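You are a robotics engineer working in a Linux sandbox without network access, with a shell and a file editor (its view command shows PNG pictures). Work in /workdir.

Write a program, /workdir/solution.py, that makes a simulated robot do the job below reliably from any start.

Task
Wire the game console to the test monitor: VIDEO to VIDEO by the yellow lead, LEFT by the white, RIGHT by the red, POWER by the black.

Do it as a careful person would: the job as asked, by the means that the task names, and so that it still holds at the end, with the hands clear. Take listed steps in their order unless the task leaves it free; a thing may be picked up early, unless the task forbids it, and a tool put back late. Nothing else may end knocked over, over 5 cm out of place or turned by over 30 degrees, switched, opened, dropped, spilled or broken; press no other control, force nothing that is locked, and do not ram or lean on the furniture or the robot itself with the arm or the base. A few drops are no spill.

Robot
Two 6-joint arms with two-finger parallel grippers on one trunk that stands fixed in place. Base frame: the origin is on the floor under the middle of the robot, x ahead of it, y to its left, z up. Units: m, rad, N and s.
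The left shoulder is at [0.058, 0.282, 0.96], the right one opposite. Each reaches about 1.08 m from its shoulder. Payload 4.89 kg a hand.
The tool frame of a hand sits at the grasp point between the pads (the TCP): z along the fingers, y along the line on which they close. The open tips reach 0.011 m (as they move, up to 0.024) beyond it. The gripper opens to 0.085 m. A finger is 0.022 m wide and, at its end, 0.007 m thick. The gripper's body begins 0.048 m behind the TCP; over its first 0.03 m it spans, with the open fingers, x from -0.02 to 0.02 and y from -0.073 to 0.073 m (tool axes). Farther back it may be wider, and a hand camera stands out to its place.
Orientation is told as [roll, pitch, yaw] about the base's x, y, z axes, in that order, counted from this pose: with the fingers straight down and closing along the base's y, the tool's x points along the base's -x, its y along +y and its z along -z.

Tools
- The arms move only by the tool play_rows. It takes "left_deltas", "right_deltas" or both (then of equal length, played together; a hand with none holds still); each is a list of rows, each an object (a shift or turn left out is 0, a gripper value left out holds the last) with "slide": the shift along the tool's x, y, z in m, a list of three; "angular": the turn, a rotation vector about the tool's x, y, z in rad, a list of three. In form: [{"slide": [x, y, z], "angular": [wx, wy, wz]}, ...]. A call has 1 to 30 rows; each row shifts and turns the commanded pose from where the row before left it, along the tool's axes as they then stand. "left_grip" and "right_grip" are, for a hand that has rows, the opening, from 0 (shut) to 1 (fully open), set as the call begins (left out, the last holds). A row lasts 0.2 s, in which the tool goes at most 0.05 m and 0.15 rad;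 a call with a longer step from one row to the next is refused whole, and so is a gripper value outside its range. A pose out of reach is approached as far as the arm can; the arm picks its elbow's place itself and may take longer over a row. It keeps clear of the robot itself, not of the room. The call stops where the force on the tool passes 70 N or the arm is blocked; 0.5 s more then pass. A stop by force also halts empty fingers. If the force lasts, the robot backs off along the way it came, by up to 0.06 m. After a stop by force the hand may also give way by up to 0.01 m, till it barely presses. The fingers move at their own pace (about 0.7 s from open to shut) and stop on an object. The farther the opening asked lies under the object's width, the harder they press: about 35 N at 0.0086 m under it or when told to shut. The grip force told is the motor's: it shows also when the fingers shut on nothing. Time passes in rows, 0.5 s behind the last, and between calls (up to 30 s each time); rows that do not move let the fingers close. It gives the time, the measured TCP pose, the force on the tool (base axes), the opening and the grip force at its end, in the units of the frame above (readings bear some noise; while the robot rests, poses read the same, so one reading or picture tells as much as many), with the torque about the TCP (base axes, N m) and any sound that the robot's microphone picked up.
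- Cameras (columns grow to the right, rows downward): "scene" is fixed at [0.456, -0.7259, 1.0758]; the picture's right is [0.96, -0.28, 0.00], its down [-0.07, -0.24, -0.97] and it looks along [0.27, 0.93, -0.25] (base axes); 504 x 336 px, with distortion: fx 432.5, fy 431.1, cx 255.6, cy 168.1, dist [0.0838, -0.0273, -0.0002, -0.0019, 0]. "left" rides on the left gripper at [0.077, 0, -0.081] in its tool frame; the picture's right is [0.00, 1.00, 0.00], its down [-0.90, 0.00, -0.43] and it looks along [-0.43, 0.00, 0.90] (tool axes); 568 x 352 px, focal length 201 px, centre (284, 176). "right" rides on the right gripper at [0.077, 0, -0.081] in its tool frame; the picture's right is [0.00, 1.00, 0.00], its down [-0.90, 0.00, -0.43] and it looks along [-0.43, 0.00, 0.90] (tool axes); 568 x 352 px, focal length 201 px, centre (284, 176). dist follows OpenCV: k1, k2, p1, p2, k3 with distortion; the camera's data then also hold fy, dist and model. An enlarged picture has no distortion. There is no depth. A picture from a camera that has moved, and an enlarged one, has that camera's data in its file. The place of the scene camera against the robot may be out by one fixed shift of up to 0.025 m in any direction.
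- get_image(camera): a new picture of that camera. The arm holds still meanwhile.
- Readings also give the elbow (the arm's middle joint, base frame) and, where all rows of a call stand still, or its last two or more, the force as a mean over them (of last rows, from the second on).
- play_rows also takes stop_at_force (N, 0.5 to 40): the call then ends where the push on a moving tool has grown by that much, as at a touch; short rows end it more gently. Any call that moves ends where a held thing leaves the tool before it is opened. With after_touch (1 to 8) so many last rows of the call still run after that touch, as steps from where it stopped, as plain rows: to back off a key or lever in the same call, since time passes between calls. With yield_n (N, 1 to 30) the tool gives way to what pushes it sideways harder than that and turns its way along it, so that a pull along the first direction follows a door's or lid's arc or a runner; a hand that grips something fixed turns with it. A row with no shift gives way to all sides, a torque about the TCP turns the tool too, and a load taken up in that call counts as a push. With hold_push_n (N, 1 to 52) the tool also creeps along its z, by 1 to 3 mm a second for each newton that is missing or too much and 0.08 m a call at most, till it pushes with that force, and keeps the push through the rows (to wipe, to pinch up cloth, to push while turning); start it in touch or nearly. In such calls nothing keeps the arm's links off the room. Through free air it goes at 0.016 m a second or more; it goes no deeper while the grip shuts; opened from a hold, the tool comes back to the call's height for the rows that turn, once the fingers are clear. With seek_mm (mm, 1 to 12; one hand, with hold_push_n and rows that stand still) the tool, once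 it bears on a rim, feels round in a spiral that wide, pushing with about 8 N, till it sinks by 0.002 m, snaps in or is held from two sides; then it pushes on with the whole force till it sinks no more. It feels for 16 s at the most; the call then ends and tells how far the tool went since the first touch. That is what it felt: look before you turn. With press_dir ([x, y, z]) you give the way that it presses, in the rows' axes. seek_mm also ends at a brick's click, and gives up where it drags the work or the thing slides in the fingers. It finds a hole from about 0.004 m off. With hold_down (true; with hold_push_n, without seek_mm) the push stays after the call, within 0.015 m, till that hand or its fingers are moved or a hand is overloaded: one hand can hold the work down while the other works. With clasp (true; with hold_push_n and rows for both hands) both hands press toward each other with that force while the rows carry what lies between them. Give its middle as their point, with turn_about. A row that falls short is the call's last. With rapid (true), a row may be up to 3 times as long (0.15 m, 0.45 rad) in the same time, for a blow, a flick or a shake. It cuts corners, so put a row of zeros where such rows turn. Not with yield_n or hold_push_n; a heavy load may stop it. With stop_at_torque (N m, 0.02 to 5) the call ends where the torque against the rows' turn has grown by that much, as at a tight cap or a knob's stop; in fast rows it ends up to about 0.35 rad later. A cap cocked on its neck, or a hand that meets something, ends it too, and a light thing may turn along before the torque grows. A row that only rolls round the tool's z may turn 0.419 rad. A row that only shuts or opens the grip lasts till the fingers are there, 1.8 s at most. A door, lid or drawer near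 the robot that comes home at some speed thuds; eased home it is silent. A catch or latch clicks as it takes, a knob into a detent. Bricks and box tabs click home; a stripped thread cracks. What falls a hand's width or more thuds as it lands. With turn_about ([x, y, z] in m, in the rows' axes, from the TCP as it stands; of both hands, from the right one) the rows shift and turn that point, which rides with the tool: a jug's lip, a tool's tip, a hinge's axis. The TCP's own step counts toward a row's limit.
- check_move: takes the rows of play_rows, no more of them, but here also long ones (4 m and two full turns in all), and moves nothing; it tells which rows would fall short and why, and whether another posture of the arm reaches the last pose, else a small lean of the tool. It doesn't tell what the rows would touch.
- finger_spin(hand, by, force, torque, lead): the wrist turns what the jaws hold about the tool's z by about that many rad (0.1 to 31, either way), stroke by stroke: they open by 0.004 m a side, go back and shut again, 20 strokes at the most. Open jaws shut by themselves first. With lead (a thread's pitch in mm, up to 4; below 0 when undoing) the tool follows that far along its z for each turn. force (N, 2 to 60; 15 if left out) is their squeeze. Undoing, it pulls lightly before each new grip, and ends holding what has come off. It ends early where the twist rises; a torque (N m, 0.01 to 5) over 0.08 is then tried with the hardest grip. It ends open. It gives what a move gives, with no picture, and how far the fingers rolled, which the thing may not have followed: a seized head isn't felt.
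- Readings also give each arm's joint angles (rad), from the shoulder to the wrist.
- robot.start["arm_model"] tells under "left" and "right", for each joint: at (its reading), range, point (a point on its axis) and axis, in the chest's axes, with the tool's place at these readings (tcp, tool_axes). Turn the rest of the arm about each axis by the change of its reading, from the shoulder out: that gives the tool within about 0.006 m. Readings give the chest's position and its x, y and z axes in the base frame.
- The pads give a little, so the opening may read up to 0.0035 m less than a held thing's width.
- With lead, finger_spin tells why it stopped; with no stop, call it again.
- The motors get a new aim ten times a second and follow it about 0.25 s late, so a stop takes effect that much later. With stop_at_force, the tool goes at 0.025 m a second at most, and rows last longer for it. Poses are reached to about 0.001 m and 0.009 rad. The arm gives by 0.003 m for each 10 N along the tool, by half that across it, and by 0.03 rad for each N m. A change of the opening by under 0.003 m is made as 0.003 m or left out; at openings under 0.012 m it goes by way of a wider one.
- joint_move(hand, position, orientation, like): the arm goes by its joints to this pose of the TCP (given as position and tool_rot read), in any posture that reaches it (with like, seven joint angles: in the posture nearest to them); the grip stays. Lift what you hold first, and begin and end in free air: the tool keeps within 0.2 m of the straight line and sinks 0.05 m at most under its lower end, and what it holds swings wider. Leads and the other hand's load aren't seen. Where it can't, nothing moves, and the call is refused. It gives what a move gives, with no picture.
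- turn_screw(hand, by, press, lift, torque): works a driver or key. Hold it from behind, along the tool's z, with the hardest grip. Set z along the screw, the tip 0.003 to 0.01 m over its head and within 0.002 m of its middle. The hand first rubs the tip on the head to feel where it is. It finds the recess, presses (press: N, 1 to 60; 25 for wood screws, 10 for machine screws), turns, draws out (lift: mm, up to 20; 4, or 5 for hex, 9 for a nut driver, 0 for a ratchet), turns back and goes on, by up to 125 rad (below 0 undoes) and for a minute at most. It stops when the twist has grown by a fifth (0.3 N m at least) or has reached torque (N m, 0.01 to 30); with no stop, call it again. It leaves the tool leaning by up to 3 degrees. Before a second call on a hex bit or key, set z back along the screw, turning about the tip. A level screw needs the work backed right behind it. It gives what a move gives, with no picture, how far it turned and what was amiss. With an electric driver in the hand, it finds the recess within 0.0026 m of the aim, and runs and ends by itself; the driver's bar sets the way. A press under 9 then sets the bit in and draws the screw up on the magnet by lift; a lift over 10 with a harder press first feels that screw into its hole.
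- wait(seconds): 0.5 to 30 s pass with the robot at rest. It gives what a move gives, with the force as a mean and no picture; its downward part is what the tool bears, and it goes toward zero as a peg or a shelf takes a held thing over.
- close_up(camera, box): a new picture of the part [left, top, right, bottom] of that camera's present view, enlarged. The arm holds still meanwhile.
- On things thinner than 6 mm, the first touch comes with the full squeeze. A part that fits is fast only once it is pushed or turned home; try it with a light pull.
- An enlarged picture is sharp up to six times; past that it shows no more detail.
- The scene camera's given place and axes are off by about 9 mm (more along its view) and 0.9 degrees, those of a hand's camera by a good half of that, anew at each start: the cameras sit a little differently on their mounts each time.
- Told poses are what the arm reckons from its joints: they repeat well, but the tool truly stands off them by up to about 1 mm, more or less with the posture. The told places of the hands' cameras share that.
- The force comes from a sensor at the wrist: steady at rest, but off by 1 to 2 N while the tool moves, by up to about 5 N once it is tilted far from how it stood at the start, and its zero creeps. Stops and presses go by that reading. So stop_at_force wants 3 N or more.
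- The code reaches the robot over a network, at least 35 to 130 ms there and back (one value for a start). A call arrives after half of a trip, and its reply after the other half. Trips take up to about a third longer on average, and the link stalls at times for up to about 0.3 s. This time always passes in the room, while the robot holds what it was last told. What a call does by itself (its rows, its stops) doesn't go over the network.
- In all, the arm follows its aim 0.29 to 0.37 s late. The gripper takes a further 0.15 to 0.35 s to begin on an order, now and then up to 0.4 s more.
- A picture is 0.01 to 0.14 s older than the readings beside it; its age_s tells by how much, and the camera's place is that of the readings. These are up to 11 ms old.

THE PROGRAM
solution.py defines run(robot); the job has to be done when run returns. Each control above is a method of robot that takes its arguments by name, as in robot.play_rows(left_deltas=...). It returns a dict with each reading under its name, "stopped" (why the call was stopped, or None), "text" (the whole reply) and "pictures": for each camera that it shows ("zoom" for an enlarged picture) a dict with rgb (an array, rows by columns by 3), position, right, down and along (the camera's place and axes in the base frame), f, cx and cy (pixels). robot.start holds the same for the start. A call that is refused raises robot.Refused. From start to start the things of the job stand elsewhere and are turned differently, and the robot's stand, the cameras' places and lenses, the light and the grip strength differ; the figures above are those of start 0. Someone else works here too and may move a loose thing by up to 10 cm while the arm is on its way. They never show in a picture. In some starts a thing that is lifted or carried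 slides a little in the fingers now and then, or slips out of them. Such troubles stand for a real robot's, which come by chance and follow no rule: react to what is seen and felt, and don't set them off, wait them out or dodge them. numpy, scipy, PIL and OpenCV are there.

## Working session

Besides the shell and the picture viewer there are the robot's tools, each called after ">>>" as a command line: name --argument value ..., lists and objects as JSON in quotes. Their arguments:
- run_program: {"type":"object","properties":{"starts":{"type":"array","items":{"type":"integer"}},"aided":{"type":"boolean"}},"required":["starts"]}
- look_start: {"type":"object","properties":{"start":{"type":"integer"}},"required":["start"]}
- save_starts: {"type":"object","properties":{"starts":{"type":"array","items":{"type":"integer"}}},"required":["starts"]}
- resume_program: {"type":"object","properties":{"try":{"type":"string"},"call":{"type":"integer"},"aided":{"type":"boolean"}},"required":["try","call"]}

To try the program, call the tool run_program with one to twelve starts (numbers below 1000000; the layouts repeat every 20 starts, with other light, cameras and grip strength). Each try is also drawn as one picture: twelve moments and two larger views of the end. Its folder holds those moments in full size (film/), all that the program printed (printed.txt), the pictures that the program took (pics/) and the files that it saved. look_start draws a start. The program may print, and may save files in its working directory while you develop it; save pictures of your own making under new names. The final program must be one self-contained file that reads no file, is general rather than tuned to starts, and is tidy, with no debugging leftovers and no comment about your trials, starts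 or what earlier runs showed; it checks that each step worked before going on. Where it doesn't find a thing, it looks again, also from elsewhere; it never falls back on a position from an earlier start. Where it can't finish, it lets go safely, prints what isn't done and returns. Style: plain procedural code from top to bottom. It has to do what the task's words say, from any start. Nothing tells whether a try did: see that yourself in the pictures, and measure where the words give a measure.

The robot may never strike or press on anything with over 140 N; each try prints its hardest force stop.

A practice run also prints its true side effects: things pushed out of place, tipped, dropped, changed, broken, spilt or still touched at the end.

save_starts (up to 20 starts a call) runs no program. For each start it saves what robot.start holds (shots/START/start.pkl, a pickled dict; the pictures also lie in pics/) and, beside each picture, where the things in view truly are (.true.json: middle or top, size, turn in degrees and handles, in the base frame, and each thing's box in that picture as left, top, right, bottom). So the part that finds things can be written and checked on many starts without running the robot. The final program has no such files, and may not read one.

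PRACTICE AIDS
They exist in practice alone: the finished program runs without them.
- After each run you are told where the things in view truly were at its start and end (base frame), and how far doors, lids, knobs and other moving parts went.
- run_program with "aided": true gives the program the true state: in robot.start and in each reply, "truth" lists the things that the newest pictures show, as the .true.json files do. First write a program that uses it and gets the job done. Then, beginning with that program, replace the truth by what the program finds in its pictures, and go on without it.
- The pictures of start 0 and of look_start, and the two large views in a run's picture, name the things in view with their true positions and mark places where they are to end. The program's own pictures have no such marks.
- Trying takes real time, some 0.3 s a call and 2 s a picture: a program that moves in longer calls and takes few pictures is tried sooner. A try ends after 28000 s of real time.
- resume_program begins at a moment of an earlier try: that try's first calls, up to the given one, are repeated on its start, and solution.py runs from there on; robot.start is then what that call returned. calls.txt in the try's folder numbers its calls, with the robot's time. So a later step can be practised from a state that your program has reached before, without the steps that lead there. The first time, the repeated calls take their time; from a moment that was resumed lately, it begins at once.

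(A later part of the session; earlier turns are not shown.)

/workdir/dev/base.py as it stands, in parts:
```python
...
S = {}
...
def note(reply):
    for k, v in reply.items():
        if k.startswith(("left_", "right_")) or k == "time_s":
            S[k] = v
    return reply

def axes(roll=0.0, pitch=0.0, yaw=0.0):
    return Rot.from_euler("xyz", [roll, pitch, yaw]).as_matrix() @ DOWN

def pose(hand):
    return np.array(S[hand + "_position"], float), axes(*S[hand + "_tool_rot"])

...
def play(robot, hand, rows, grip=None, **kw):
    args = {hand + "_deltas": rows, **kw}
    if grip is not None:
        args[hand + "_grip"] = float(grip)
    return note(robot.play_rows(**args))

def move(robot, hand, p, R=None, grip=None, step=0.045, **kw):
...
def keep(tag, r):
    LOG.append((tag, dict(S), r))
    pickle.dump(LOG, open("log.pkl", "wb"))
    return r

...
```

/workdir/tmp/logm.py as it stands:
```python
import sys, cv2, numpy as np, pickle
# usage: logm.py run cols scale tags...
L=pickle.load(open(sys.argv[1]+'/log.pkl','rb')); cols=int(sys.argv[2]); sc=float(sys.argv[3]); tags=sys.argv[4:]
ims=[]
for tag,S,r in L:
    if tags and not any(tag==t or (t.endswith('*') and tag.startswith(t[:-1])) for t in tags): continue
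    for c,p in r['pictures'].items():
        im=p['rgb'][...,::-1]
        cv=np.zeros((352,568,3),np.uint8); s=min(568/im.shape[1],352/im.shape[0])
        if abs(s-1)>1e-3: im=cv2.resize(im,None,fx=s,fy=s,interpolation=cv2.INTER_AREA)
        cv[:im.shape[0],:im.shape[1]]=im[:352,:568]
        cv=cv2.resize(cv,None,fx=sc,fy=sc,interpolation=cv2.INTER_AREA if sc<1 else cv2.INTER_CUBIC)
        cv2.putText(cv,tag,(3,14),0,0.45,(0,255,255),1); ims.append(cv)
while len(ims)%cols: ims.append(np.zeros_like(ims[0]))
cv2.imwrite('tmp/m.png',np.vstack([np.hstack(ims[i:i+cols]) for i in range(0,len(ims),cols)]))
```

>>> run_program --starts '[0]' --aided true

```text
start 0: the program ran to its end; ended at 73 s after 62 calls; force stops 0; side effects: none; picture: runs/004_start0/film.png
truly, at the start (base frame, m): white lead middle [0.666, 0.282, 0.743]; white plug middle [0.779, 0.233, 0.746], turned -129.0 degrees; white plug middle [0.733, 0.185, 0.746], turned -129.0 degrees; black lead middle [0.657, 0.134, 0.743]; black plug middle [0.772, 0.098, 0.746], turned -123.0 degrees; black plug middle [0.731, 0.046, 0.746], turned -123.0 degrees; red lead middle [0.646, 0.033, 0.743]; red plug middle [0.758, -0.016, 0.746], turned -129.0 degrees; red plug middle [0.712, -0.064, 0.746], turned -129.0 degrees; yellow lead middle [0.68, -0.232, 0.743]; yellow plug middle [0.795, -0.19, 0.746], turned -85.0 degrees; yellow plug middle [0.794, -0.256, 0.746], turned -85.0 degrees; yellow arcade button middle [0.635, 0.494, 0.755], turned -90.0 degrees; blue arcade button middle [0.697, 0.494, 0.755], turned -90.0 degrees; black arcade button middle [0.76, 0.496, 0.755], turned -90.0 degrees; game console middle [0.903, 0.109, 0.772], turned -91.0 degrees
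truly, at the end (base frame, m): white lead middle [0.666, 0.282, 0.743]; white plug middle [0.779, 0.233, 0.746], turned -129.0 degrees; white plug middle [0.733, 0.185, 0.746], turned -129.0 degrees; black lead middle [0.657, 0.134, 0.743]; black plug middle [0.772, 0.098, 0.746], turned -123.0 degrees; black plug middle [0.731, 0.046, 0.746], turned -123.0 degrees; red lead middle [0.646, 0.033, 0.743]; red plug middle [0.758, -0.016, 0.746], turned -129.0 degrees; red plug middle [0.712, -0.064, 0.746], turned -129.0 degrees; yellow lead middle [0.704, -0.18, 0.75]; yellow plug middle [0.837, -0.139, 0.774], turned -90.0 degrees; yellow plug middle [0.795, -0.256, 0.746], turned -101.0 degrees; test monitor middle [0.913, -0.138, 0.847], turned -90.0 degrees; game console middle [0.903, 0.109, 0.772], turned -91.0 degrees; contact rubber middle [0.789, -0.454, 0.756], turned -90.0 degrees; black arcade button middle [0.76, 0.496, 0.755], turned -90.0 degrees
e
      ['heard: snap']
in t 47.1 tip [ 0.8245 -0.1382  0.7743] rot [0.0, -0.438, 0.0] F [-9.3, -1.3, 1.7] T [0.24, 0.3, 0.11] open 0.0119 34.8 None
in t 48.4 tip [ 0.8245 -0.1382  0.7744] rot [0.0, -0.434, 0.0] F [-12.0, -1.9, 1.9] T [0.25, 0.35, 0.1] open 0.0119 34.8 None
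in t 49.7 tip [ 0.8245 -0.1382  0.7744] rot [0.0, -0.431, 0.002] F [-17.5, -1.0, 2.9] T [0.23, 0.43, 0.1] open 0.0119 34.7 None
in t 51.1 tip [ 0.8246 -0.138   0.7743] rot [-0.001, -0.426, 0.0] F [-21.6, -2.7, 2.7] T [0.19, 0.52, 0.06] open 0.0119 34.8 None
in t 52.4 tip [ 0.8247 -0.138   0.7743] rot [-0.001, -0.424, 0.002] F [-24.8, -2.7, 2.9] T [0.18, 0.6, 0.07] open 0.0119 34.4 None
in t 53.7 tip [ 0.8255 -0.1379  0.774 ] rot [0.0, -0.419, 0.002] F [-28.0, -1.9, 2.8] T [0.21, 0.7, 0.09] open 0.0119 34.5 None
in t 55.1 tip [ 0.8265 -0.1382  0.7739] rot [0.0, -0.417, 0.002] F [-28.3, -1.8, 3.1] T [0.17, 0.72, 0.07] open 0.0119 34.8 None
in t 56.4 tip [ 0.8283 -0.138   0.7736] rot [0.0, -0.415, 0.002] F [-28.6, -1.6, 1.8] T [0.2, 0.77, 0.1] open 0.0119 35.2 None
in t 57.7 tip [ 0.8291 -0.138   0.7735] rot [0.0, -0.414, 0.002] F [-29.6, -1.6, 2.3] T [0.18, 0.76, 0.1] open 0.0119 34.8 None
in t 59.0 tip [ 0.834  -0.138   0.7738] rot [0.0, -0.424, 0.002] F [-20.3, -2.7, 1.3] T [0.2, 0.6, 0.12] open 0.0119 34.9 None
in t 60.4 tip [ 0.8362 -0.1381  0.7739] rot [0.0, -0.426, 0.002] F [-19.3, -1.5, 0.9] T [0.22, 0.49, 0.14] open 0.0119 34.8 None
in t 61.7 tip [ 0.838  -0.1379  0.774 ] rot [0.0, -0.426, 0.002] F [-18.1, -0.6, 0.5] T [0.21, 0.5, 0.13] open 0.0119 34.6 None
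    [([0.837, -0.138, 0.774], -90.0, 90), ([0.795, -0.256, 0.746], -101.0, 90)]
out t 63.4 tip [ 0.838  -0.1379  0.774 ] rot [0.0, -0.427, 0.002] F [-15.2, -0.8, 0.0] T [0.21, 0.49, 0.13] open 0.0119 34.7 None
out t 64.7 tip [ 0.8381 -0.1378  0.774 ] rot [0.002, -0.433, 0.002] F [-8.8, 1.1, -1.3] T [0.2, 0.41, 0.13] open 0.0119 34.7 None
out t 66.0 tip [ 0.838  -0.1378  0.7739] rot [0.002, -0.435, 0.002] F [-5.7, 0.9, -1.7] T [0.22, 0.36, 0.12] open 0.0119 34.6 None
out t 67.3 tip [ 0.8379 -0.1379  0.7737] rot [0.003, -0.441, 0.002] F [1.9, 2.4, -2.4] T [0.28, 0.21, 0.19] open 0.0119 34.4 None
out t 68.7 tip [ 0.8379 -0.1379  0.7738] rot [0.004, -0.445, 0.002] F [5.2, 2.1, -2.8] T [0.31, 0.15, 0.2] open 0.0119 34.9 None
open t 71.0 tip [ 0.8379 -0.1379  0.7738] rot [0.005, -0.445, 0.002] F [0.1, -1.8, 1.1] T [0.22, 0.08, 0.09] open 0.0259 0.1 None
    [([0.837, -0.139, 0.774], -90.0, 91), ([0.795, -0.256, 0.746], -101.0, 90)]
```

```bash
cd /workdir; head -36 runs/004_start0/printed.txt; python3 tmp/logm.py runs/004_start0 3 0.9 pre 's1' s2 s3 s4 'held*' scene
```

```text
STOP stopped in row 20 (right hand): the force on the tool changed by as much as was asked; the commanded pose now lies on the row's line, as far along as the tool got
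touch t 10.3 tip [ 0.7212 -0.1305  0.7447] rot [0.005, -0.452, 0.0] F [0.7, -1.9, 1.6] T [0.25, 0.16, 0.13] open 0.0251 0.0 stopped in row 20 (right hand): the force on the tool changed by as much as was asked; the commanded pose now lies on the row's line, as far along as the tool got
      ["stopped in row 20 (right hand): the force on the tool changed by as much as was asked; the commanded pose now lies on the row's line, as far along as the tool got"]
rest t 11.6 tip [ 0.7213 -0.1304  0.7447] rot [0.007, -0.452, 0.0] F [0.5, -1.8, 1.7] T [0.22, 0.16, 0.11] open 0.0251 0.1 None
up t 13.2 tip [ 0.7213 -0.1304  0.7447] rot [0.007, -0.452, 0.0] F [0.5, -1.9, 1.7] T [0.23, 0.18, 0.12] open 0.0251 0.1 None
up t 14.7 tip [ 0.7211 -0.1303  0.7455] rot [0.007, -0.452, 0.0] F [0.5, -1.8, 1.7] T [0.24, 0.16, 0.1] open 0.0251 0.0 None
up t 16.2 tip [ 0.7211 -0.1303  0.7455] rot [0.007, -0.452, 0.0] F [0.4, -1.8, 1.5] T [0.23, 0.14, 0.11] open 0.0251 0.0 None
up t 17.7 tip [ 0.7212 -0.1304  0.7465] rot [0.007, -0.452, 0.0] F [0.5, -1.6, 1.4] T [0.2, 0.15, 0.1] open 0.0251 0.0 None
down t 21.3 tip [ 0.7911 -0.1904  0.7465] rot [0.002, -0.45, 0.088] F [0.4, -1.9, 1.2] T [0.23, 0.12, 0.11] open 0.0251 0.1 None
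shut t 23.5 tip [ 0.791  -0.1904  0.7465] rot [-0.007, -0.447, 0.091] F [0.1, -1.6, 1.2] T [0.19, 0.09, 0.09] open 0.0119 34.6 None
    [([0.795, -0.191, 0.746], -84.0, 90), ([0.794, -0.256, 0.746], -85.0, 90)]
front t 25.9 tip [ 0.8041 -0.1384  0.774 ] rot [0.0, -0.458, -0.002] F [0.1, -2.1, 0.8] T [0.28, 0.08, 0.13] open 0.0119 34.6 None
front t 26.9 tip [ 0.8042 -0.1384  0.7743] rot [0.005, -0.449, -0.002] F [0.4, -1.7, 0.6] T [0.21, 0.1, 0.1] open 0.0119 35.1 None
    [([0.808, -0.139, 0.774], -89.0, 90), ([0.795, -0.256, 0.746], -94.0, 90)]
in t 28.6 tip [ 0.806  -0.1392  0.7742] rot [0.004, -0.449, -0.002] F [0.2, -1.6, 1.1] T [0.2, 0.11, 0.09] open 0.0119 34.5 None
in t 29.9 tip [ 0.8073 -0.1383  0.7744] rot [0.004, -0.449, -0.002] F [0.0, -1.6, 1.1] T [0.19, 0.08, 0.09] open 0.0119 34.8 None
in t 31.2 tip [ 0.809  -0.1387  0.7742] rot [0.004, -0.449, -0.002] F [0.4, -1.5, 0.8] T [0.18, 0.11, 0.08] open 0.0119 34.4 None
in t 32.5 tip [ 0.8102 -0.1382  0.774 ] rot [0.004, -0.449, -0.002] F [0.2, -1.6, 1.2] T [0.2, 0.09, 0.09] open 0.0119 34.9 None
in t 33.9 tip [ 0.8121 -0.1385  0.7741] rot [0.005, -0.449, -0.002] F [-0.2, -1.3, 1.4] T [0.22, 0.1, 0.12] open 0.0119 34.4 None
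in t 35.2 tip [ 0.8133 -0.1383  0.7744] rot [0.005, -0.447, -0.002] F [-1.7, -0.3, 1.2] T [0.23, 0.16, 0.13] open 0.0119 34.7 None
in t 36.5 tip [ 0.8142 -0.1386  0.7742] rot [0.005, -0.445, 0.0] F [-3.4, 0.0, 1.2] T [0.24, 0.23, 0.14] open 0.0119 34.5 None
in t 37.8 tip [ 0.8148 -0.1384  0.7743] rot [0.005, -0.443, 0.0] F [-5.1, -0.1, 1.6] T [0.24, 0.23, 0.15] open 0.0119 34.3 None
in t 39.2 tip [ 0.8175 -0.1383  0.7744] rot [0.005, -0.447, -0.002] F [-2.3, -1.0, 1.5] T [0.23, 0.17, 0.13] open 0.0119 34.7 None
in t 40.5 tip [ 0.8181 -0.1385  0.7744] rot [0.005, -0.445, 0.0] F [-5.0, -0.1, 1.5] T [0.23, 0.15, 0.15] open 0.0119 34.7 None
in t 41.8 tip [ 0.8187 -0.1382  0.7745] rot [0.004, -0.442, -0.002] F [-7.6, -1.6, 2.5] T [0.2, 0.2, 0.1] open 0.0119 35.2 None
in t 43.1 tip [ 0.8194 -0.1381  0.7744] rot [0.004, -0.44, -0.002] F [-11.0, -1.7, 2.8] T [0.21, 0.25, 0.1] open 0.0119 34.4 None
in t 44.5 tip [ 0.8202 -0.1381  0.7743] rot [0.0, -0.436, 0.0] F [-12.5, -1.8, 2.6] T [0.19, 0.29, 0.08] open 0.0119 34.8 None
in t 45.8 tip [ 0.8234 -0.1383  0.7745] rot [0.002, -0.44, 0.0] F [-7.6, -0.8, 1.9] T [0.24, 0.22, 0.13] open 0.0119 34.8 None
      ['heard: snap']
in t 47.1 tip [ 0.8245 -0.1382  0.7743] rot [0.0, -0.438, 0.0] F [-9.3, -1.3, 1.7] T [0.24, 0.3, 0.11] open 0.0119 34.8 None
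in t 48.4 tip [ 0.8245 -0.1382  0.7744] rot [0.0, -0.434, 0.0] F [-12.0, -1.9, 1.9] T [0.25, 0.35, 0.1] open 0.0119 34.8 None
in t 49.7 tip [ 0.8245 -0.1382  0.7744] rot [0.0, -0.431, 0.002] F [-17.5, -1.0, 2.9] T [0.23, 0.43, 0.1] open 0.0119 34.7 None
in t 51.1 tip [ 0.8246 -0.138   0.7743] rot [-0.001, -0.426, 0.0] F [-21.6, -2.7, 2.7] T [0.19, 0.52, 0.06] open 0.0119 34.8 None
in t 52.4 tip [ 0.8247 -0.138   0.7743] rot [-0.001, -0.424, 0.002] F [-24.8, -2.7, 2.9] T [0.18, 0.6, 0.07] open 0.0119 34.4 None
in t 53.7 tip [ 0.8255 -0.1379  0.774 ] rot [0.0, -0.419, 0.002] F [-28.0, -1.9, 2.8] T [0.21, 0.7, 0.09] open 0.0119 34.5 None
in t 55.1 tip [ 0.8265 -0.1382  0.7739] rot [0.0, -0.417, 0.002] F [-28.3, -1.8, 3.1] T [0.17, 0.72, 0.07] open 0.0119 34.8 None
```

View /workdir/tmp/m.png

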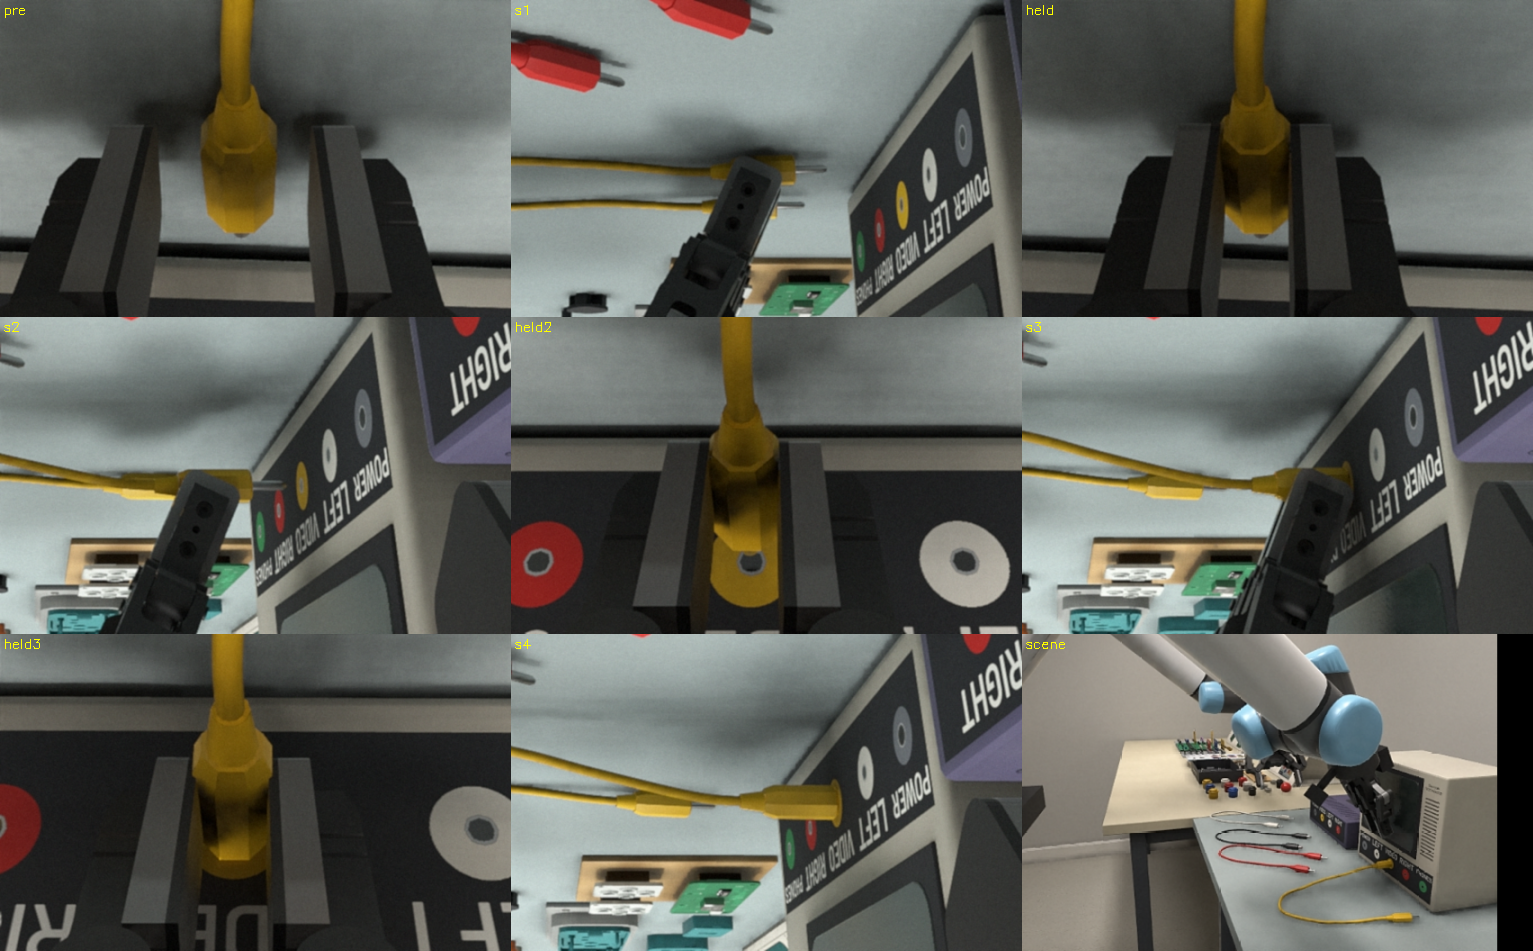

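```bash
cd /workdir; cat > dev/e4.py <<'E'
TILT = 0.45
def st(robot, hand, tag, r=None):
    p, R = pose(hand)
    print(tag, "t", S["time_s"], "tip", np.round(p + 0.0235 * R[:, 2], 4), "rot", S[hand + "_tool_rot"], "F", S[hand + "_contact_force"], "open", S[hand + "_opening"], S[hand + "_gripper_force"])
    if r:
        extra = [l for l in r["text"].split("\n") if not l.startswith(("left", "right", "time_s", "chest"))]
        if extra: print("     ", extra)
def tipmove(robot, hand, tip, yaw, **kw):
    R = axes(0, -TILT, yaw)
    return move(robot, hand, np.array(tip) - 0.0235 * R[:, 2], R, **kw)
TR = {}
def look(robot, cam, tag):
    r = keep(tag, robot.get_image(camera=cam))
    names = {t["name"] for t in r["truth"]}
    for n in names:
        TR[n] = [t for t in r["truth"] if t["name"] == n]
    return r
OFF = {"game console": dict(black=0.066, yellow=0.022, white=-0.022, red=-0.066), "test monitor": dict(black=0.088, white=0.044, yellow=0.0, red=-0.044)}
def socket(dev, col):
    t = TR[dev][0]; yaw = np.radians(t["yaw"] + 90)
    a = np.array([np.cos(yaw), np.sin(yaw), 0]); b = np.array([-a[1], a[0], 0])
    p = np.array(t["centre"]) - 0.065 * a + OFF[dev][col] * b; p[2] = 0.7737
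    return p, yaw
def run(robot):
    import time
    t0 = time.time()
    note(robot.start)
    park = {"left": [0.5, 0.42, 0.95], "right": [0.5, -0.42, 0.95]}
    tipmove(robot, "left", park["left"], 0, grip=0.27)
    tipmove(robot, "right", [0.68, -0.05, 0.95], 0, grip=0.27)
    look(robot, "right", "s0"); cur = "right"
    C, M = "game console", "test monitor"
    for col, dev in [("black", C), ("black", M), ("red", M), ("red", C), ("yellow", M), ("yellow", C), ("white", C), ("white", M)]:
        sock, syaw = socket(dev, col)
        ps = [t for t in TR[col + " plug"] if not (t["centre"][2] > 0.768 and t["centre"][0] > sock[0] - 0.025)]
        t = (max if dev == C else min)(ps, key=lambda t: t["centre"][1])
        print("====", col, dev, t["centre"], t["yaw"], t["tilt"], time.time() - t0)
        h = "left" if t["centre"][1] + sock[1] > 0 else "right"
        if h != cur: tipmove(robot, cur, park[cur], 0); cur = h
        yaw = np.radians(t["yaw"] + 90); a = np.array([np.cos(yaw), np.sin(yaw), 0])
        g = np.array(t["centre"]) - (0.001 if col == "black" else 0.004) * a; g[2] = 0.7455
        tipmove(robot, h, g + [0, 0, 0.07], yaw, grip=0.27)
        look(robot, h, "pre")
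        r = tipmove(robot, h, g + [0, 0, 0.01], yaw, step=0.03)
        r = tipmove(robot, h, g, yaw, step=0.01); st(robot, h, "down", r)
        r = play(robot, h, [{}] * 3, grip=0); st(robot, h, "shut", r)
        tipmove(robot, h, g + [0, 0, 0.06], yaw)
        a = np.array([np.cos(syaw), np.sin(syaw), 0])
        r = tipmove(robot, h, sock - 0.05 * a + [0, 0, 0.03], syaw, step=0.025); st(robot, h, "over", r)
        r = tipmove(robot, h, sock - 0.035 * a, syaw)
        r = tipmove(robot, h, sock - 0.030 * a, syaw); st(robot, h, "front", r)
        keep("held", robot.close_up(camera=h, box=[213, 170, 355, 258]))
        p, R = pose(h)
        r = play(robot, h, [{}] * 3, hold_push_n=20, seek_mm=4, press_dir=(R.T @ a).tolist()); st(robot, h, "seek", r)
        r = play(robot, h, [{}] * 3, grip=0.25); st(robot, h, "open", r)
        p, R = pose(h)
        move(robot, h, p + [-0.02, 0, 0.06])
        tipmove(robot, h, [sock[0] - 0.13, (socket(C, "red")[0][1] - 0.05), 0.93], 0)
        look(robot, h, "after")
        print("    ", [(t["centre"], t["yaw"], t["tilt"]) for t in TR[col + " plug"]], TR[dev][0]["centre"], TR[dev][0]["yaw"])
E
cat dev/base.py dev/e4.py > solution.py
```

```text
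(no output)
```

>>> run_program --starts '[0,6]' --aided true

```text
start 0: the program crashed; ended at 5 s after 3 calls; force stops 0; side effects: none; picture: runs/005_start0/film.png
truly, at the start (base frame, m): white lead middle [0.666, 0.282, 0.743]; white plug middle [0.779, 0.233, 0.746], turned -129.0 degrees; white plug middle [0.733, 0.185, 0.746], turned -129.0 degrees; black lead middle [0.657, 0.134, 0.743]; black plug middle [0.772, 0.098, 0.746], turned -123.0 degrees; black plug middle [0.731, 0.046, 0.746], turned -123.0 degrees; red lead middle [0.646, 0.033, 0.743]; red plug middle [0.758, -0.016, 0.746], turned -129.0 degrees; red plug middle [0.712, -0.064, 0.746], turned -129.0 degrees; yellow lead middle [0.68, -0.232, 0.743]; yellow plug middle [0.795, -0.19, 0.746], turned -85.0 degrees; yellow plug middle [0.794, -0.256, 0.746], turned -85.0 degrees; yellow arcade button middle [0.635, 0.494, 0.755], turned -90.0 degrees; blue arcade button middle [0.697, 0.494, 0.755], turned -90.0 degrees; black arcade button middle [0.76, 0.496, 0.755], turned -90.0 degrees; game console middle [0.903, 0.109, 0.772], turned -91.0 degrees
truly, at the end (base frame, m): white lead middle [0.666, 0.282, 0.743]; white plug middle [0.779, 0.233, 0.746], turned -129.0 degrees; white plug middle [0.733, 0.185, 0.746], turned -129.0 degrees; black lead middle [0.657, 0.134, 0.743]; black plug middle [0.772, 0.098, 0.746], turned -123.0 degrees; black plug middle [0.731, 0.046, 0.746], turned -123.0 degrees; red lead middle [0.646, 0.033, 0.743]; red plug middle [0.758, -0.016, 0.746], turned -129.0 degrees; red plug middle [0.712, -0.064, 0.746], turned -129.0 degrees; yellow lead middle [0.68, -0.232, 0.743]; yellow plug middle [0.795, -0.19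, 0.746], turned -85.0 degrees; yellow plug middle [0.794, -0.256, 0.746], turned -85.0 degrees; yellow arcade button middle [0.635, 0.494, 0.755], turned -90.0 degrees; test monitor middle [0.904, -0.138, 0.847], turned -90.0 degrees; blue arcade button middle [0.635, 0.558, 0.755], turned -90.0 degrees; blue arcade button middle [0.697, 0.494, 0.755], turned -90.0 degrees
Traceback (most recent call last):
  File "solution.py", line 95, in run
    sock, syaw = socket(dev, col)
                 ~~~~~~^^^^^^^^^^
  File "solution.py", line 81, in socket
    t = TR[dev][0]; yaw = np.radians(t["yaw"] + 90)
        ~~^^^^^
KeyError: 'game console'

start 6: the program crashed; ended at 4 s after 3 calls; force stops 0; side effects: none; picture: runs/005_start6/film.png
truly, at the start (base frame, m): white lead middle [0.517, 0.327, 0.743]; white plug middle [0.637, 0.302, 0.746], turned -117.0 degrees; white plug middle [0.602, 0.246, 0.746], turned -117.0 degrees; black lead middle [0.489, 0.101, 0.743]; black plug middle [0.599, 0.15, 0.746], turned -81.0 degrees; black plug middle [0.603, 0.084, 0.746], turned -81.0 degrees; red lead middle [0.525, -0.027, 0.743]; red plug middle [0.625, 0.041, 0.746], turned -73.0 degrees; red plug middle [0.644, -0.024, 0.746], turned -71.0 degrees; yellow lead middle [0.525, -0.053, 0.745]; yellow plug middle [0.65, -0.081, 0.746], turned -114.0 degrees; yellow plug middle [0.603, -0.133, 0.746], turned -116.0 degrees; test monitor middle [0.765, -0.035, 0.847], turned -90.0 degrees; black arcade button middle [0.61, 0.596, 0.755], turned -90.0 degrees; ball top middle [0.728, 0.608, 0.756], turned -90.0 degrees; game console middle [0.757, 0.21, 0.772], turned -92.0 degrees
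truly, at the end (base frame, m): white lead middle [0.517, 0.327, 0.743]; white plug middle [0.637, 0.302, 0.746], turned -117.0 degrees; white plug middle [0.602, 0.246, 0.746], turned -117.0 degrees; black lead middle [0.489, 0.101, 0.743]; black plug middle [0.599, 0.15, 0.746], turned -81.0 degrees; black plug middle [0.603, 0.084, 0.746], turned -81.0 degrees; red lead middle [0.525, -0.027, 0.743]; red plug middle [0.625, 0.041, 0.746], turned -73.0 degrees; red plug middle [0.644, -0.024, 0.746], turned -71.0 degrees; yellow lead middle [0.525, -0.053, 0.745]; yellow plug middle [0.65, -0.081, 0.746], turned -114.0 degrees; yellow plug middle [0.603, -0.133, 0.746], turned -116.0 degrees; test monitor middle [0.765, -0.035, 0.847], turned -90.0 degrees; yellow arcade button middle [0.485, 0.594, 0.755], turned -90.0 degrees; blue arcade button middle [0.547, 0.594, 0.755], turned -90.0 degrees; black arcade button middle [0.61, 0.596, 0.755], turned -90.0 degrees
Traceback (most recent call last):
  File "solution.py", line 95, in run
    sock, syaw = socket(dev, col)
                 ~~~~~~^^^^^^^^^^
  File "solution.py", line 81, in socket
    t = TR[dev][0]; yaw = np.radians(t["yaw"] + 90)
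        ~~^^^^^
KeyError: 'game console'
```

```bash
cd /workdir; ls runs
```

```text
002_start0
003_start0
004_start0
005_start0
005_start6
```

```bash
cd /workdir; python3 - <<'E'
s=open('dev/e4.py').read()
s=s.replace('''    tipmove(robot, "left", park["left"], 0, grip=0.27)
''','''    tipmove(robot, "left", [0.66, 0.15, 0.85], 0, grip=0.27); look(robot, "left", "s00")
    tipmove(robot, "left", park["left"], 0, grip=0.27)
''')
s=s.replace('''        TR[n] = [t for t in r["truth"] if t["name"] == n]
''','''        new = [t for t in r["truth"] if t["name"] == n]
        TR[n] = new + ([t for t in TR.get(n, []) if np.linalg.norm(np.subtract(t["centre"], new[0]["centre"])) > 0.02][:1] if len(new) == 1 and "plug" in n else [])
''')
s=s.replace('tipmove(robot, h, [sock[0] - 0.13, (socket(C, "red")[0][1] - 0.05), 0.93], 0)','tipmove(robot, h, [sock[0] - 0.07, (socket(C, "red")[0][1] - 0.05), 0.95], 0)')
open('dev/e4.py','w').write(s)
E
cat dev/base.py dev/e4.py > solution.py
```

```text
(no output)
```

>>> run_program --starts '[0,6]' --aided true

```text
start 0: the program ran to its end; ended at 234 s after 130 calls; force stops 0; side effects: none; picture: runs/006_start0/film.png
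truly, at the start (base frame, m): white lead middle [0.666, 0.282, 0.743]; white plug middle [0.779, 0.233, 0.746], turned -129.0 degrees; white plug middle [0.733, 0.185, 0.746], turned -129.0 degrees; black lead middle [0.657, 0.134, 0.743]; black plug middle [0.772, 0.098, 0.746], turned -123.0 degrees; black plug middle [0.731, 0.046, 0.746], turned -123.0 degrees; red lead middle [0.646, 0.033, 0.743]; red plug middle [0.758, -0.016, 0.746], turned -129.0 degrees; red plug middle [0.712, -0.064, 0.746], turned -129.0 degrees; yellow lead middle [0.68, -0.232, 0.743]; yellow plug middle [0.795, -0.19, 0.746], turned -85.0 degrees; yellow plug middle [0.794, -0.256, 0.746], turned -85.0 degrees; yellow arcade button middle [0.635, 0.494, 0.755], turned -90.0 degrees; blue arcade button middle [0.697, 0.494, 0.755], turned -90.0 degrees; black arcade button middle [0.76, 0.496, 0.755], turned -90.0 degrees; game console middle [0.903, 0.109, 0.772], turned -91.0 degrees
truly, at the end (base frame, m): white lead middle [0.723, 0.024, 0.751]; white plug middle [0.822, 0.056, 0.774], turned -74.0 degrees; white plug middle [0.754, 0.139, 0.746], turned -14.0 degrees; black lead middle [0.761, -0.048, 0.758]; black plug middle [0.832, -0.011, 0.746], turned -77.0 degrees; black plug middle [0.812, 0.038, 0.746], turned 108.0 degrees; red lead middle [0.778, -0.028, 0.763]; red plug middle [0.765, 0.106, 0.75], turned -134.0 degrees; red plug middle [0.826, -0.179, 0.774], turned -92.0 degrees; yellow lead middle [0.764, -0.021, 0.768]; yellow plug middle [0.804, 0.097, 0.773], turned -75.0 degrees; yellow plug middle [0.828, -0.135, 0.774], turned -92.0 degrees; test monitor middle [0.905, -0.137, 0.847], turned -92.0 degrees; game console middle [0.889, 0.098, 0.772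], turned -74.0 degrees; direction key middle [0.7, -0.56, 0.746], turned -70.0 degrees; contact rubber middle [0.789, -0.454, 0.756], turned -90.0 degrees
, -0.452, 0.004] F [0.4, -2.4, 1.0] open 0.0124 34.8
seek t 165.1 tip [0.8313 0.1333 0.7745] rot [0.0, -0.323, 0.003] F [-2.6, -1.6, 1.2] open 0.0119 34.9
      ['the right tool went since the first touch: [0.0082, 0.0, 0.0012]', 'stopped in row 3 (right hand): it sank and bears again, or is held from two sides; the commanded pose is now the measured one']
open t 166.9 tip [0.8313 0.1333 0.7745] rot [-0.002, -0.323, 0.003] F [0.3, -1.5, 0.7] open 0.0208 0.1
     [([0.833, 0.132, 0.774], -89.0, 91), ([0.828, -0.133, 0.774], -93.0, 90)] [0.916, 0.11, 0.772] -90.0
==== white game console [0.779, 0.233, 0.746] -129.0 90 359.809681892395
down t 179.2 tip [0.7767 0.2356 0.7456] rot [0.002, -0.448, -0.682] F [-0.7, 0.6, 0.3] open 0.0216 0.2
shut t 181.1 tip [0.7766 0.2357 0.7456] rot [0.005, -0.457, -0.684] F [-0.4, -0.2, -0.7] open 0.0119 34.8
over t 184.4 tip [0.8006 0.0879 0.803 ] rot [0.007, -0.457, 0.0] F [0.2, 1.3, -0.4] open 0.0119 34.8
front t 186.4 tip [0.8214 0.0882 0.7742] rot [-0.002, -0.445, 0.002] F [-0.6, 0.8, -1.1] open 0.0119 35.0
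seek t 191.0 tip [0.8348 0.0882 0.7738] rot [0.005, -0.387, -0.007] F [-2.2, 0.1, -1.4] open 0.0119 34.1
      ['the left tool went since the first touch: [0.0111, -0.0001, 0.0002]', 'heard: snap', 'stopped in row 3 (left hand): it sank and bears again, or is held from two sides; the commanded pose is now the measured one']
open t 192.7 tip [0.8347 0.0882 0.7738] rot [0.005, -0.386, -0.007] F [0.0, 1.0, 0.0] open 0.0208 0.0
     [([0.839, 0.088, 0.774], -90.0, 89), ([0.752, 0.174, 0.746], -16.0, 90)] [0.916, 0.11, 0.772] -90.0
==== white test monitor [0.752, 0.174, 0.746] -16.0 90 407.86361169815063
down t 201.8 tip [0.7519 0.1704 0.7494] rot [-0.002, -0.454, 1.29] F [0.9, 0.6, 9.9] open 0.0232 0.5
shut t 203.8 tip [0.7539 0.1708 0.7493] rot [-0.007, -0.451, 1.293] F [5.5, 1.3, 7.9] open 0.0119 34.7
over t 207.8 tip [ 0.7904 -0.088   0.8027] rot [0.01, -0.44, -0.037] F [-0.4, 1.6, -0.3] open 0.0035 9.2
      ['heard: pop']
front t 209.6 tip [ 0.8123 -0.088   0.7738] rot [0.003, -0.45, -0.033] F [-0.5, 1.2, 0.0] open 0.0035 9.4
seek t 228.9 tip [ 0.8315 -0.0884  0.7727] rot [-0.012, -0.447, -0.031] F [-8.2, -1.5, 1.9] open 0.0035 9.7
      ['the left tool went since the first touch: [0.0001, 0.0008, -0.0014]']
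open t 231.0 tip [ 0.8315 -0.0882  0.7726] rot [-0.014, -0.445, -0.031] F [-0.4, 0.4, 0.3] open 0.0216 0.1
     [([0.822, 0.056, 0.774], -74.0, 91), ([0.754, 0.139, 0.746], -14.0, 89)] [0.905, -0.137, 0.847] -92.0

start 6: the program ran to its end; ended at 208 s after 130 calls; force stops 0; side effects: none; picture: runs/006_start6/film.png
truly, at the start (base frame, m): white lead middle [0.517, 0.327, 0.743]; white plug middle [0.637, 0.302, 0.746], turned -117.0 degrees; white plug middle [0.602, 0.246, 0.746], turned -117.0 degrees; black lead middle [0.489, 0.101, 0.743]; black plug middle [0.599, 0.15, 0.746], turned -81.0 degrees; black plug middle [0.603, 0.084, 0.746], turned -81.0 degrees; red lead middle [0.525, -0.027, 0.743]; red plug middle [0.625, 0.041, 0.746], turned -73.0 degrees; red plug middle [0.644, -0.024, 0.746], turned -71.0 degrees; yellow lead middle [0.525, -0.053, 0.745]; yellow plug middle [0.65, -0.081, 0.746], turned -114.0 degrees; yellow plug middle [0.603, -0.133, 0.746], turned -116.0 degrees; test monitor middle [0.765, -0.035, 0.847], turned -90.0 degrees; black arcade button middle [0.61, 0.596, 0.755], turned -90.0 degrees; ball top middle [0.728, 0.608, 0.756], turned -90.0 degrees; game console middle [0.757, 0.21, 0.772], turned -92.0 degrees
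truly, at the end (base frame, m): white lead middle [0.605, 0.087, 0.763]; white plug middle [0.689, 0.188, 0.774], turned -89.0 degrees; white plug middle [0.686, 0.009, 0.774], turned -90.0 degrees; black lead middle [0.59, 0.15, 0.758]; black plug middle [0.687, 0.275, 0.774], turned -88.0 degrees; black plug middle [0.684, 0.053, 0.774], turned -90.0 degrees; red lead middle [0.584, 0.031, 0.757]; red plug middle [0.683, 0.144, 0.773], turned -90.0 degrees; red plug middle [0.679, -0.079, 0.773], turned -91.0 degrees; yellow lead middle [0.634, 0.062, 0.757]; yellow plug middle [0.633, 0.18, 0.755], turned -50.0 degrees; yellow plug middle [0.686, -0.035, 0.774], turned -91.0 degrees; test monitor middle [0.763, -0.035, 0.847], turned -90.0 degrees; direction key middle [0.55, -0.46, 0.746], turned -70.0 degrees; contact rubber middle [0.639, -0.43, 0.756], turned -90.0 degrees; contact rubber middle [0.639, -0.354, 0.756], turned -90.0 degrees
 0.2326 0.7736] rot [0.0, -0.447, -0.005] F [0.4, 0.2, -1.1] open 0.0 21.4
seek t 162.6 tip [0.6909 0.2356 0.7685] rot [0.014, -0.447, -0.01] F [-6.8, 1.0, 0.3] open 0.0 21.5
      ['the left tool went since the first touch: [0.0008, 0.0021, -0.0051]']
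open t 164.9 tip [0.6908 0.2356 0.7686] rot [0.014, -0.447, -0.01] F [0.7, 0.4, -0.9] open 0.0208 0.0
     [([0.634, 0.181, 0.754], -70.0, 58), ([0.685, -0.035, 0.774], -91.0, 90)] [0.765, 0.21, 0.772] -90.0
==== white game console [0.637, 0.302, 0.746] -117.0 90 321.72466683387756
down t 172.7 tip [0.6328 0.3036 0.7456] rot [0.0, -0.452, -0.476] F [-0.4, 0.3, 3.0] open 0.0231 0.0
shut t 174.6 tip [0.6328 0.3039 0.7459] rot [0.0, -0.454, -0.476] F [0.1, 0.4, 2.7] open 0.0119 27.1
over t 177.2 tip [0.65   0.1878 0.8042] rot [-0.003, -0.452, 0.002] F [0.1, 1.0, -0.9] open 0.0119 26.9
front t 178.9 tip [0.6697 0.1879 0.7739] rot [0.009, -0.45, -0.005] F [0.1, 0.4, -1.5] open 0.0119 26.6
seek t 183.5 tip [0.6851 0.1881 0.7739] rot [0.014, -0.361, -0.014] F [-1.7, -1.2, -1.8] open 0.0119 26.7
      ['the left tool went since the first touch: [0.0132, 0.0, 0.0007]', 'heard: snap', 'stopped in row 3 (left hand): it sank and bears again, or is held from two sides; the commanded pose is now the measured one']
open t 185.2 tip [0.6851 0.1881 0.7739] rot [0.014, -0.361, -0.014] F [0.4, -0.2, -1.1] open 0.0211 0.1
     [([0.689, 0.188, 0.774], -90.0, 89), ([0.611, 0.239, 0.746], -43.0, 90)] [0.766, 0.21, 0.772] -90.0
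==== white test monitor [0.611, 0.239, 0.746] -43.0 90 374.01071429252625
down t 191.9 tip [0.6089 0.2358 0.7472] rot [0.005, -0.45, 0.819] F [0.7, 0.7, 5.0] open 0.0241 0.3
shut t 193.7 tip [0.6081 0.2362 0.7458] rot [0.003, -0.45, 0.82] F [1.1, -0.8, 1.7] open 0.0119 26.9
over t 197.2 tip [0.6467 0.008  0.8045] rot [-0.004, -0.457, -0.003] F [0.1, 1.2, -0.5] open 0.0119 26.8
front t 198.8 tip [0.6666 0.0089 0.7731] rot [0.002, -0.445, -0.007] F [-1.9, 0.9, -2.4] open 0.0119 27.3
seek t 203.6 tip [0.6798 0.0093 0.7737] rot [0.002, -0.395, -0.005] F [-2.1, -0.2, -1.3] open 0.0119 27.1
      ['the left tool went since the first touch: [0.0118, 0.0004, 0.0013]', 'heard: snap', 'stopped in row 3 (left hand): it sank and bears again, or is held from two sides; the commanded pose is now the measured one']
open t 205.2 tip [0.6798 0.0093 0.7737] rot [0.002, -0.395, -0.005] F [0.3, 0.4, -0.7] open 0.0208 0.1
     [([0.689, 0.188, 0.774], -89.0, 90), ([0.686, 0.009, 0.774], -90.0, 90)] [0.763, -0.035, 0.847] -90.0
```

```bash
cd /workdir; ls runs
```

```text
002_start0
003_start0
004_start0
005_start0
005_start6
006_start0
006_start6
```

```bash
cd /workdir; for s in 0 6; do echo "#### $s"; grep -v "^over\|^open" runs/006_start$s/printed.txt | sed 's/stopped in row . (.* hand): //; s/; the commanded pose is now the measured one//; s/the .* tool went since the first touch/went/; s/it sank and bears again, or is held from two sides/sank/' | cut -c1-150 | head -42; done; python3 tmp/logm.py runs/006_start0 4 0.75 after; cp tmp/m.png tmp/a.png; python3 tmp/logm.py runs/006_start6 4 0.75 after; python3 -c "
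import cv2,numpy as np
cv2.imwrite('tmp/m.png',np.vstack([cv2.imread('tmp/a.png'),cv2.imread('tmp/m.png')]))"
```

```text
#### 0
==== black game console [0.772, 0.098, 0.746] -123.0 90 8.074049711227417
down t 14.7 tip [0.7717 0.0989 0.7457] rot [0.002, -0.445, -0.583] F [-0.4, 0.6, -0.6] open 0.0227 0.1
shut t 16.6 tip [0.7717 0.0989 0.7457] rot [0.0, -0.445, -0.574] F [-0.6, 0.5, -0.5] open 0.0119 34.7
front t 21.3 tip [0.8093 0.1773 0.7741] rot [0.002, -0.449, -0.021] F [-1.0, 0.5, -1.0] open 0.0119 34.8
seek t 28.0 tip [0.8341 0.1803 0.7733] rot [0.019, -0.318, -0.023] F [-1.8, 0.4, 0.5] open 0.0119 34.5
      ['went: [0.0192, 0.0029, 0.0009]', 'heard: snap', 'sank']
     [([0.834, 0.181, 0.774], -91.0, 89), ([0.732, 0.046, 0.746], -128.0, 90)] [0.908, 0.11, 0.772] -94.0
==== black test monitor [0.732, 0.046, 0.746] -128.0 90 54.413182973861694
down t 43.0 tip [0.7306 0.0466 0.745 ] rot [0.004, -0.452, -0.665] F [0.3, -1.4, 1.0] open 0.0227 0.1
shut t 44.8 tip [0.7306 0.0466 0.745 ] rot [0.004, -0.452, -0.665] F [0.0, -1.0, 1.1] open 0.0119 35.0
front t 49.9 tip [ 0.8092 -0.0499  0.7744] rot [0.002, -0.45, -0.005] F [0.4, -1.5, 0.9] open 0.0119 34.7
seek t 68.2 tip [ 0.8221 -0.0488  0.7737] rot [-0.058, -0.445, 0.024] F [-8.1, -0.6, 1.1] open 0.0119 34.5
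      ['went: [0.0048, 0.002, -0.0003]']
     [([0.834, 0.181, 0.774], -92.0, 89), ([0.821, -0.049, 0.774], -94.0, 90)] [0.905, -0.138, 0.847] -90.0
==== red test monitor [0.712, -0.064, 0.746] -129.0 90 136.07442927360535
down t 77.5 tip [ 0.7088 -0.0619  0.7449] rot [-0.005, -0.449, -0.679] F [0.5, -0.9, 1.1] open 0.024 0.0
shut t 79.4 tip [ 0.7088 -0.0619  0.745 ] rot [-0.005, -0.449, -0.67] F [0.3, -0.9, 1.7] open 0.0119 35.6
front t 84.5 tip [ 0.8105 -0.1817  0.7734] rot [0.006, -0.452, 0.0] F [0.6, -1.5, 1.1] open 0.0119 34.9
seek t 89.2 tip [ 0.8247 -0.1815  0.7735] rot [0.002, -0.375, -0.004] F [-1.0, -1.4, 0.0] open 0.0119 34.7
      ['went: [0.0118, 0.0002, 0.0007]', 'heard: snap', 'sank']
     [([0.765, -0.019, 0.746], -55.0, 90), ([0.828, -0.182, 0.774], -90.0, 89)] [0.905, -0.138, 0.847] -90.0
==== red game console [0.765, -0.019, 0.746] -55.0 90 175.065185546875
down t 102.9 tip [ 0.7616 -0.0211  0.748 ] rot [-0.003, -0.45, 0.613] F [0.2, 1.3, 8.0] open 0.024 0.2
shut t 104.7 tip [ 0.7611 -0.0222  0.7485] rot [-0.004, -0.449, 0.611] F [0.8, -0.6, 8.7] open 0.0127 35.0
front t 109.7 tip [0.8084 0.0505 0.7736] rot [-0.002, -0.443, -0.068] F [-0.2, 0.9, -0.1] open 0.0124 34.4
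seek t 117.0 tip [0.8214 0.0477 0.7753] rot [-0.025, -0.295, -0.108] F [-3.2, 0.6, 0.7] open 0.01 34.6
      ['went: [0.0156, -0.002, 0.003]', 'sank']
     [([0.822, 0.05, 0.746], -71.0, 90), ([0.828, -0.182, 0.774], -90.0, 90)] [0.916, 0.11, 0.772] -90.0
==== yellow test monitor [0.794, -0.256, 0.746] -85.0 90 229.68560004234314
down t 129.4 tip [ 0.7903 -0.2568  0.7451] rot [0.002, -0.449, 0.093] F [0.3, -1.7, 1.4] open 0.024 0.1
shut t 131.1 tip [ 0.7903 -0.2568  0.7452] rot [0.002, -0.45, 0.093] F [0.3, -1.7, 1.4] open 0.0119 35.0
front t 136.0 tip [ 0.8098 -0.1378  0.7736] rot [0.007, -0.452, 0.0] F [0.4, -2.1, 1.0] open 0.0119 34.5
seek t 141.1 tip [ 0.824  -0.1374  0.7731] rot [-0.003, -0.358, 0.0] F [-1.6, -1.1, 0.5] open 0.0119 34.9
      ['went: [0.0118, 0.0004, 0.0006]', 'heard: snap', 'sank']
     [([0.795, -0.187, 0.746], -123.0, 90), ([0.828, -0.138, 0.774], -90.0, 89)] [0.905, -0.138, 0.847] -90.0
==== yellow game console [0.795, -0.187, 0.746] -123.0 90 271.8867735862732
down t 150.2 tip [ 0.7922 -0.1848  0.746 ] rot [0.002, -0.452, -0.578] F [0.0, -1.4, 1.5] open 0.024 0.0
shut t 151.9 tip [ 0.7924 -0.1847  0.7456] rot [0.002, -0.452, -0.578] F [0.8, -1.0, 1.2] open 0.0119 34.5
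front t 158.4 tip [0.821  0.1318 0.7742] rot [-0.003, -0.452, 0.004] F [0.4, -2.4, 1.0] open 0.0124 34.8
seek t 165.1 tip [0.8313 0.1333 0.7745] rot [0.0, -0.323, 0.003] F [-2.6, -1.6, 1.2] open 0.0119 34.9
      ['went: [0.0082, 0.0, 0.0012]', 'sank']
     [([0.833, 0.132, 0.774], -89.0, 91), ([0.828, -0.133, 0.774], -93.0, 90)] [0.916, 0.11, 0.772] -90.0
#### 6
==== black game console [0.599, 0.15, 0.746] -81.0 90 8.037246942520142
down t 13.6 tip [0.5982 0.15   0.7457] rot [-0.002, -0.452, 0.157] F [-0.7, -0.3, 0.8] open 0.0228 0.4
shut t 15.2 tip [0.5981 0.15   0.7459] rot [-0.002, -0.452, 0.157] F [-0.1, 0.5, 2.3] open 0.0119 26.5
front t 19.9 tip [0.6647 0.2798 0.7731] rot [0.0, -0.451, -0.031] F [0.4, 0.4, -1.3] open 0.0119 26.4
seek t 25.4 tip [0.6834 0.2799 0.7738] rot [0.008, -0.347, -0.024] F [-0.9, 0.9, -0.6] open 0.0119 26.7
      ['went: [0.0146, 0.0013, 0.0014]', 'heard: snap', 'sank']
     [([0.685, 0.28, 0.774], -92.0, 89), ([0.606, 0.085, 0.746], -134.0, 90)] [0.76, 0.21, 0.772] -93.0
==== black test monitor [0.606, 0.085, 0.746] -134.0 90 48.784754514694214
down t 33.8 tip [0.605  0.0854 0.7457] rot [0.004, -0.449, -0.771] F [-0.3, 0.7, -0.5] open 0.0241 0.0
shut t 35.6 tip [0.6049 0.0853 0.746 ] rot [0.003, -0.45, -0.771] F [-1.4, 0.3, 0.7] open 0.0119 27.6
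front t 40.3 tip [0.6702 0.0532 0.774 ] rot [0.0, -0.454, 0.004] F [-0.4, 0.2, -0.7] open 0.0119 26.7
seek t 45.1 tip [0.6855 0.0532 0.7739] rot [0.003, -0.38, 0.0] F [-1.5, -0.7, -1.5] open 0.0119 26.7
      ['went: [0.0088, 0.0, 0.0008]', 'heard: snap', 'sank']
     [([0.685, 0.28, 0.774], -92.0, 89), ([0.686, 0.053, 0.774], -90.0, 90)] [0.765, -0.035, 0.847] -90.0
==== red test monitor [0.644, -0.024, 0.746] -71.0 88 85.15811705589294
down t 56.4 tip [ 0.6406 -0.0257  0.745 ] rot [0.0, -0.449, 0.332] F [0.1, -0.5, -0.3] open 0.0231 0.2
shut t 58.0 tip [ 0.6406 -0.0257  0.7451] rot [0.0, -0.449, 0.332] F [0.1, -0.5, -0.2] open 0.0119 26.5
front t 62.0 tip [ 0.6696 -0.0797  0.7734] rot [-0.003, -0.45, 0.002] F [-0.2, 0.4, -0.3] open 0.0119 26.9
seek t 71.1 tip [ 0.6794 -0.0782  0.774 ] rot [0.017, -0.395, 0.007] F [-1.0, 0.0, -1.3] open 0.0119 26.6
      ['went: [0.0058, -0.0006, 0.0006]', 'sank']
     [([0.625, 0.042, 0.746], -76.0, 90), ([0.683, -0.079, 0.773], -90.0, 92)] [0.765, -0.035, 0.847] -90.0
==== red game console [0.625, 0.042, 0.746] -76.0 90 134.41928839683533
down t 84.9 tip [0.621  0.0412 0.7457] rot [0.002, -0.45, 0.242] F [-0.2, -0.3, -1.1] open 0.0241 0.0
shut t 86.7 tip [0.6212 0.0411 0.746 ] rot [0.002, -0.45, 0.251] F [-0.1, 0.2, 0.0] open 0.0119 27.2
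front t 91.2 tip [0.6613 0.1492 0.7742] rot [-0.001, -0.445, -0.056] F [0.0, 0.8, -1.0] open 0.0119 27.0
seek t 99.0 tip [0.6813 0.1447 0.7739] rot [-0.012, -0.299, -0.04] F [-1.2, -0.9, -0.6] open 0.0119 27.0
      ['went: [0.0211, -0.0046, 0.0024]', 'sank']
     [([0.684, 0.143, 0.774], -89.0, 90), ([0.683, -0.078, 0.773], -91.0, 91)] [0.766, 0.21, 0.772] -90.0
==== yellow test monitor [0.604, -0.133, 0.746] -115.0 90 192.38472414016724
down t 111.4 tip [ 0.6007 -0.1311  0.746 ] rot [-0.002, -0.452, -0.436] F [0.5, 0.6, -0.2] open 0.0241 0.1
shut t 113.0 tip [ 0.6007 -0.1311  0.7459] rot [-0.002, -0.452, -0.436] F [0.7, 0.5, -0.1] open 0.0119 26.9
front t 117.3 tip [ 0.6706 -0.0349  0.7739] rot [0.0, -0.452, -0.004] F [-0.3, -0.3, -0.5] open 0.0119 26.6
seek t 122.0 tip [ 0.6848 -0.0341  0.7735] rot [0.005, -0.385, -0.002] F [-1.3, 0.5, -0.3] open 0.0119 26.6
      ['went: [0.0113, 0.0001, 0.0005]', 'heard: snap', 'sank']
     [([0.652, -0.079, 0.746], -134.0, 90), ([0.688, -0.035, 0.774], -90.0, 89)] [0.765, -0.035, 0.847] -90.0
==== yellow game console [0.652, -0.079, 0.746] -134.0 90 232.5596010684967
down t 135.8 tip [ 0.6494 -0.0758  0.7466] rot [0.002, -0.454, -0.764] F [-0.6, 0.2, 0.5] open 0.0241 0.1
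shut t 137.5 tip [ 0.6492 -0.0758  0.7465] rot [0.002, -0.454, -0.764] F [-1.7, 0.1, -0.1] open 0.0119 26.6
STOP stopped in row 13 (left hand): the held thing left the tool
      ['stopped in row 13 (left hand): the held thing left the tool']
front t 143.5 tip [0.6706 0.2326 0.7736] rot [0.0, -0.447, -0.005] F [0.4, 0.2, -1.1] open 0.0 21.4
seek t 162.6 tip [0.6909 0.2356 0.7685] rot [0.014, -0.447, -0.01] F [-6.8, 1.0, 0.3] open 0.0 21.5
```

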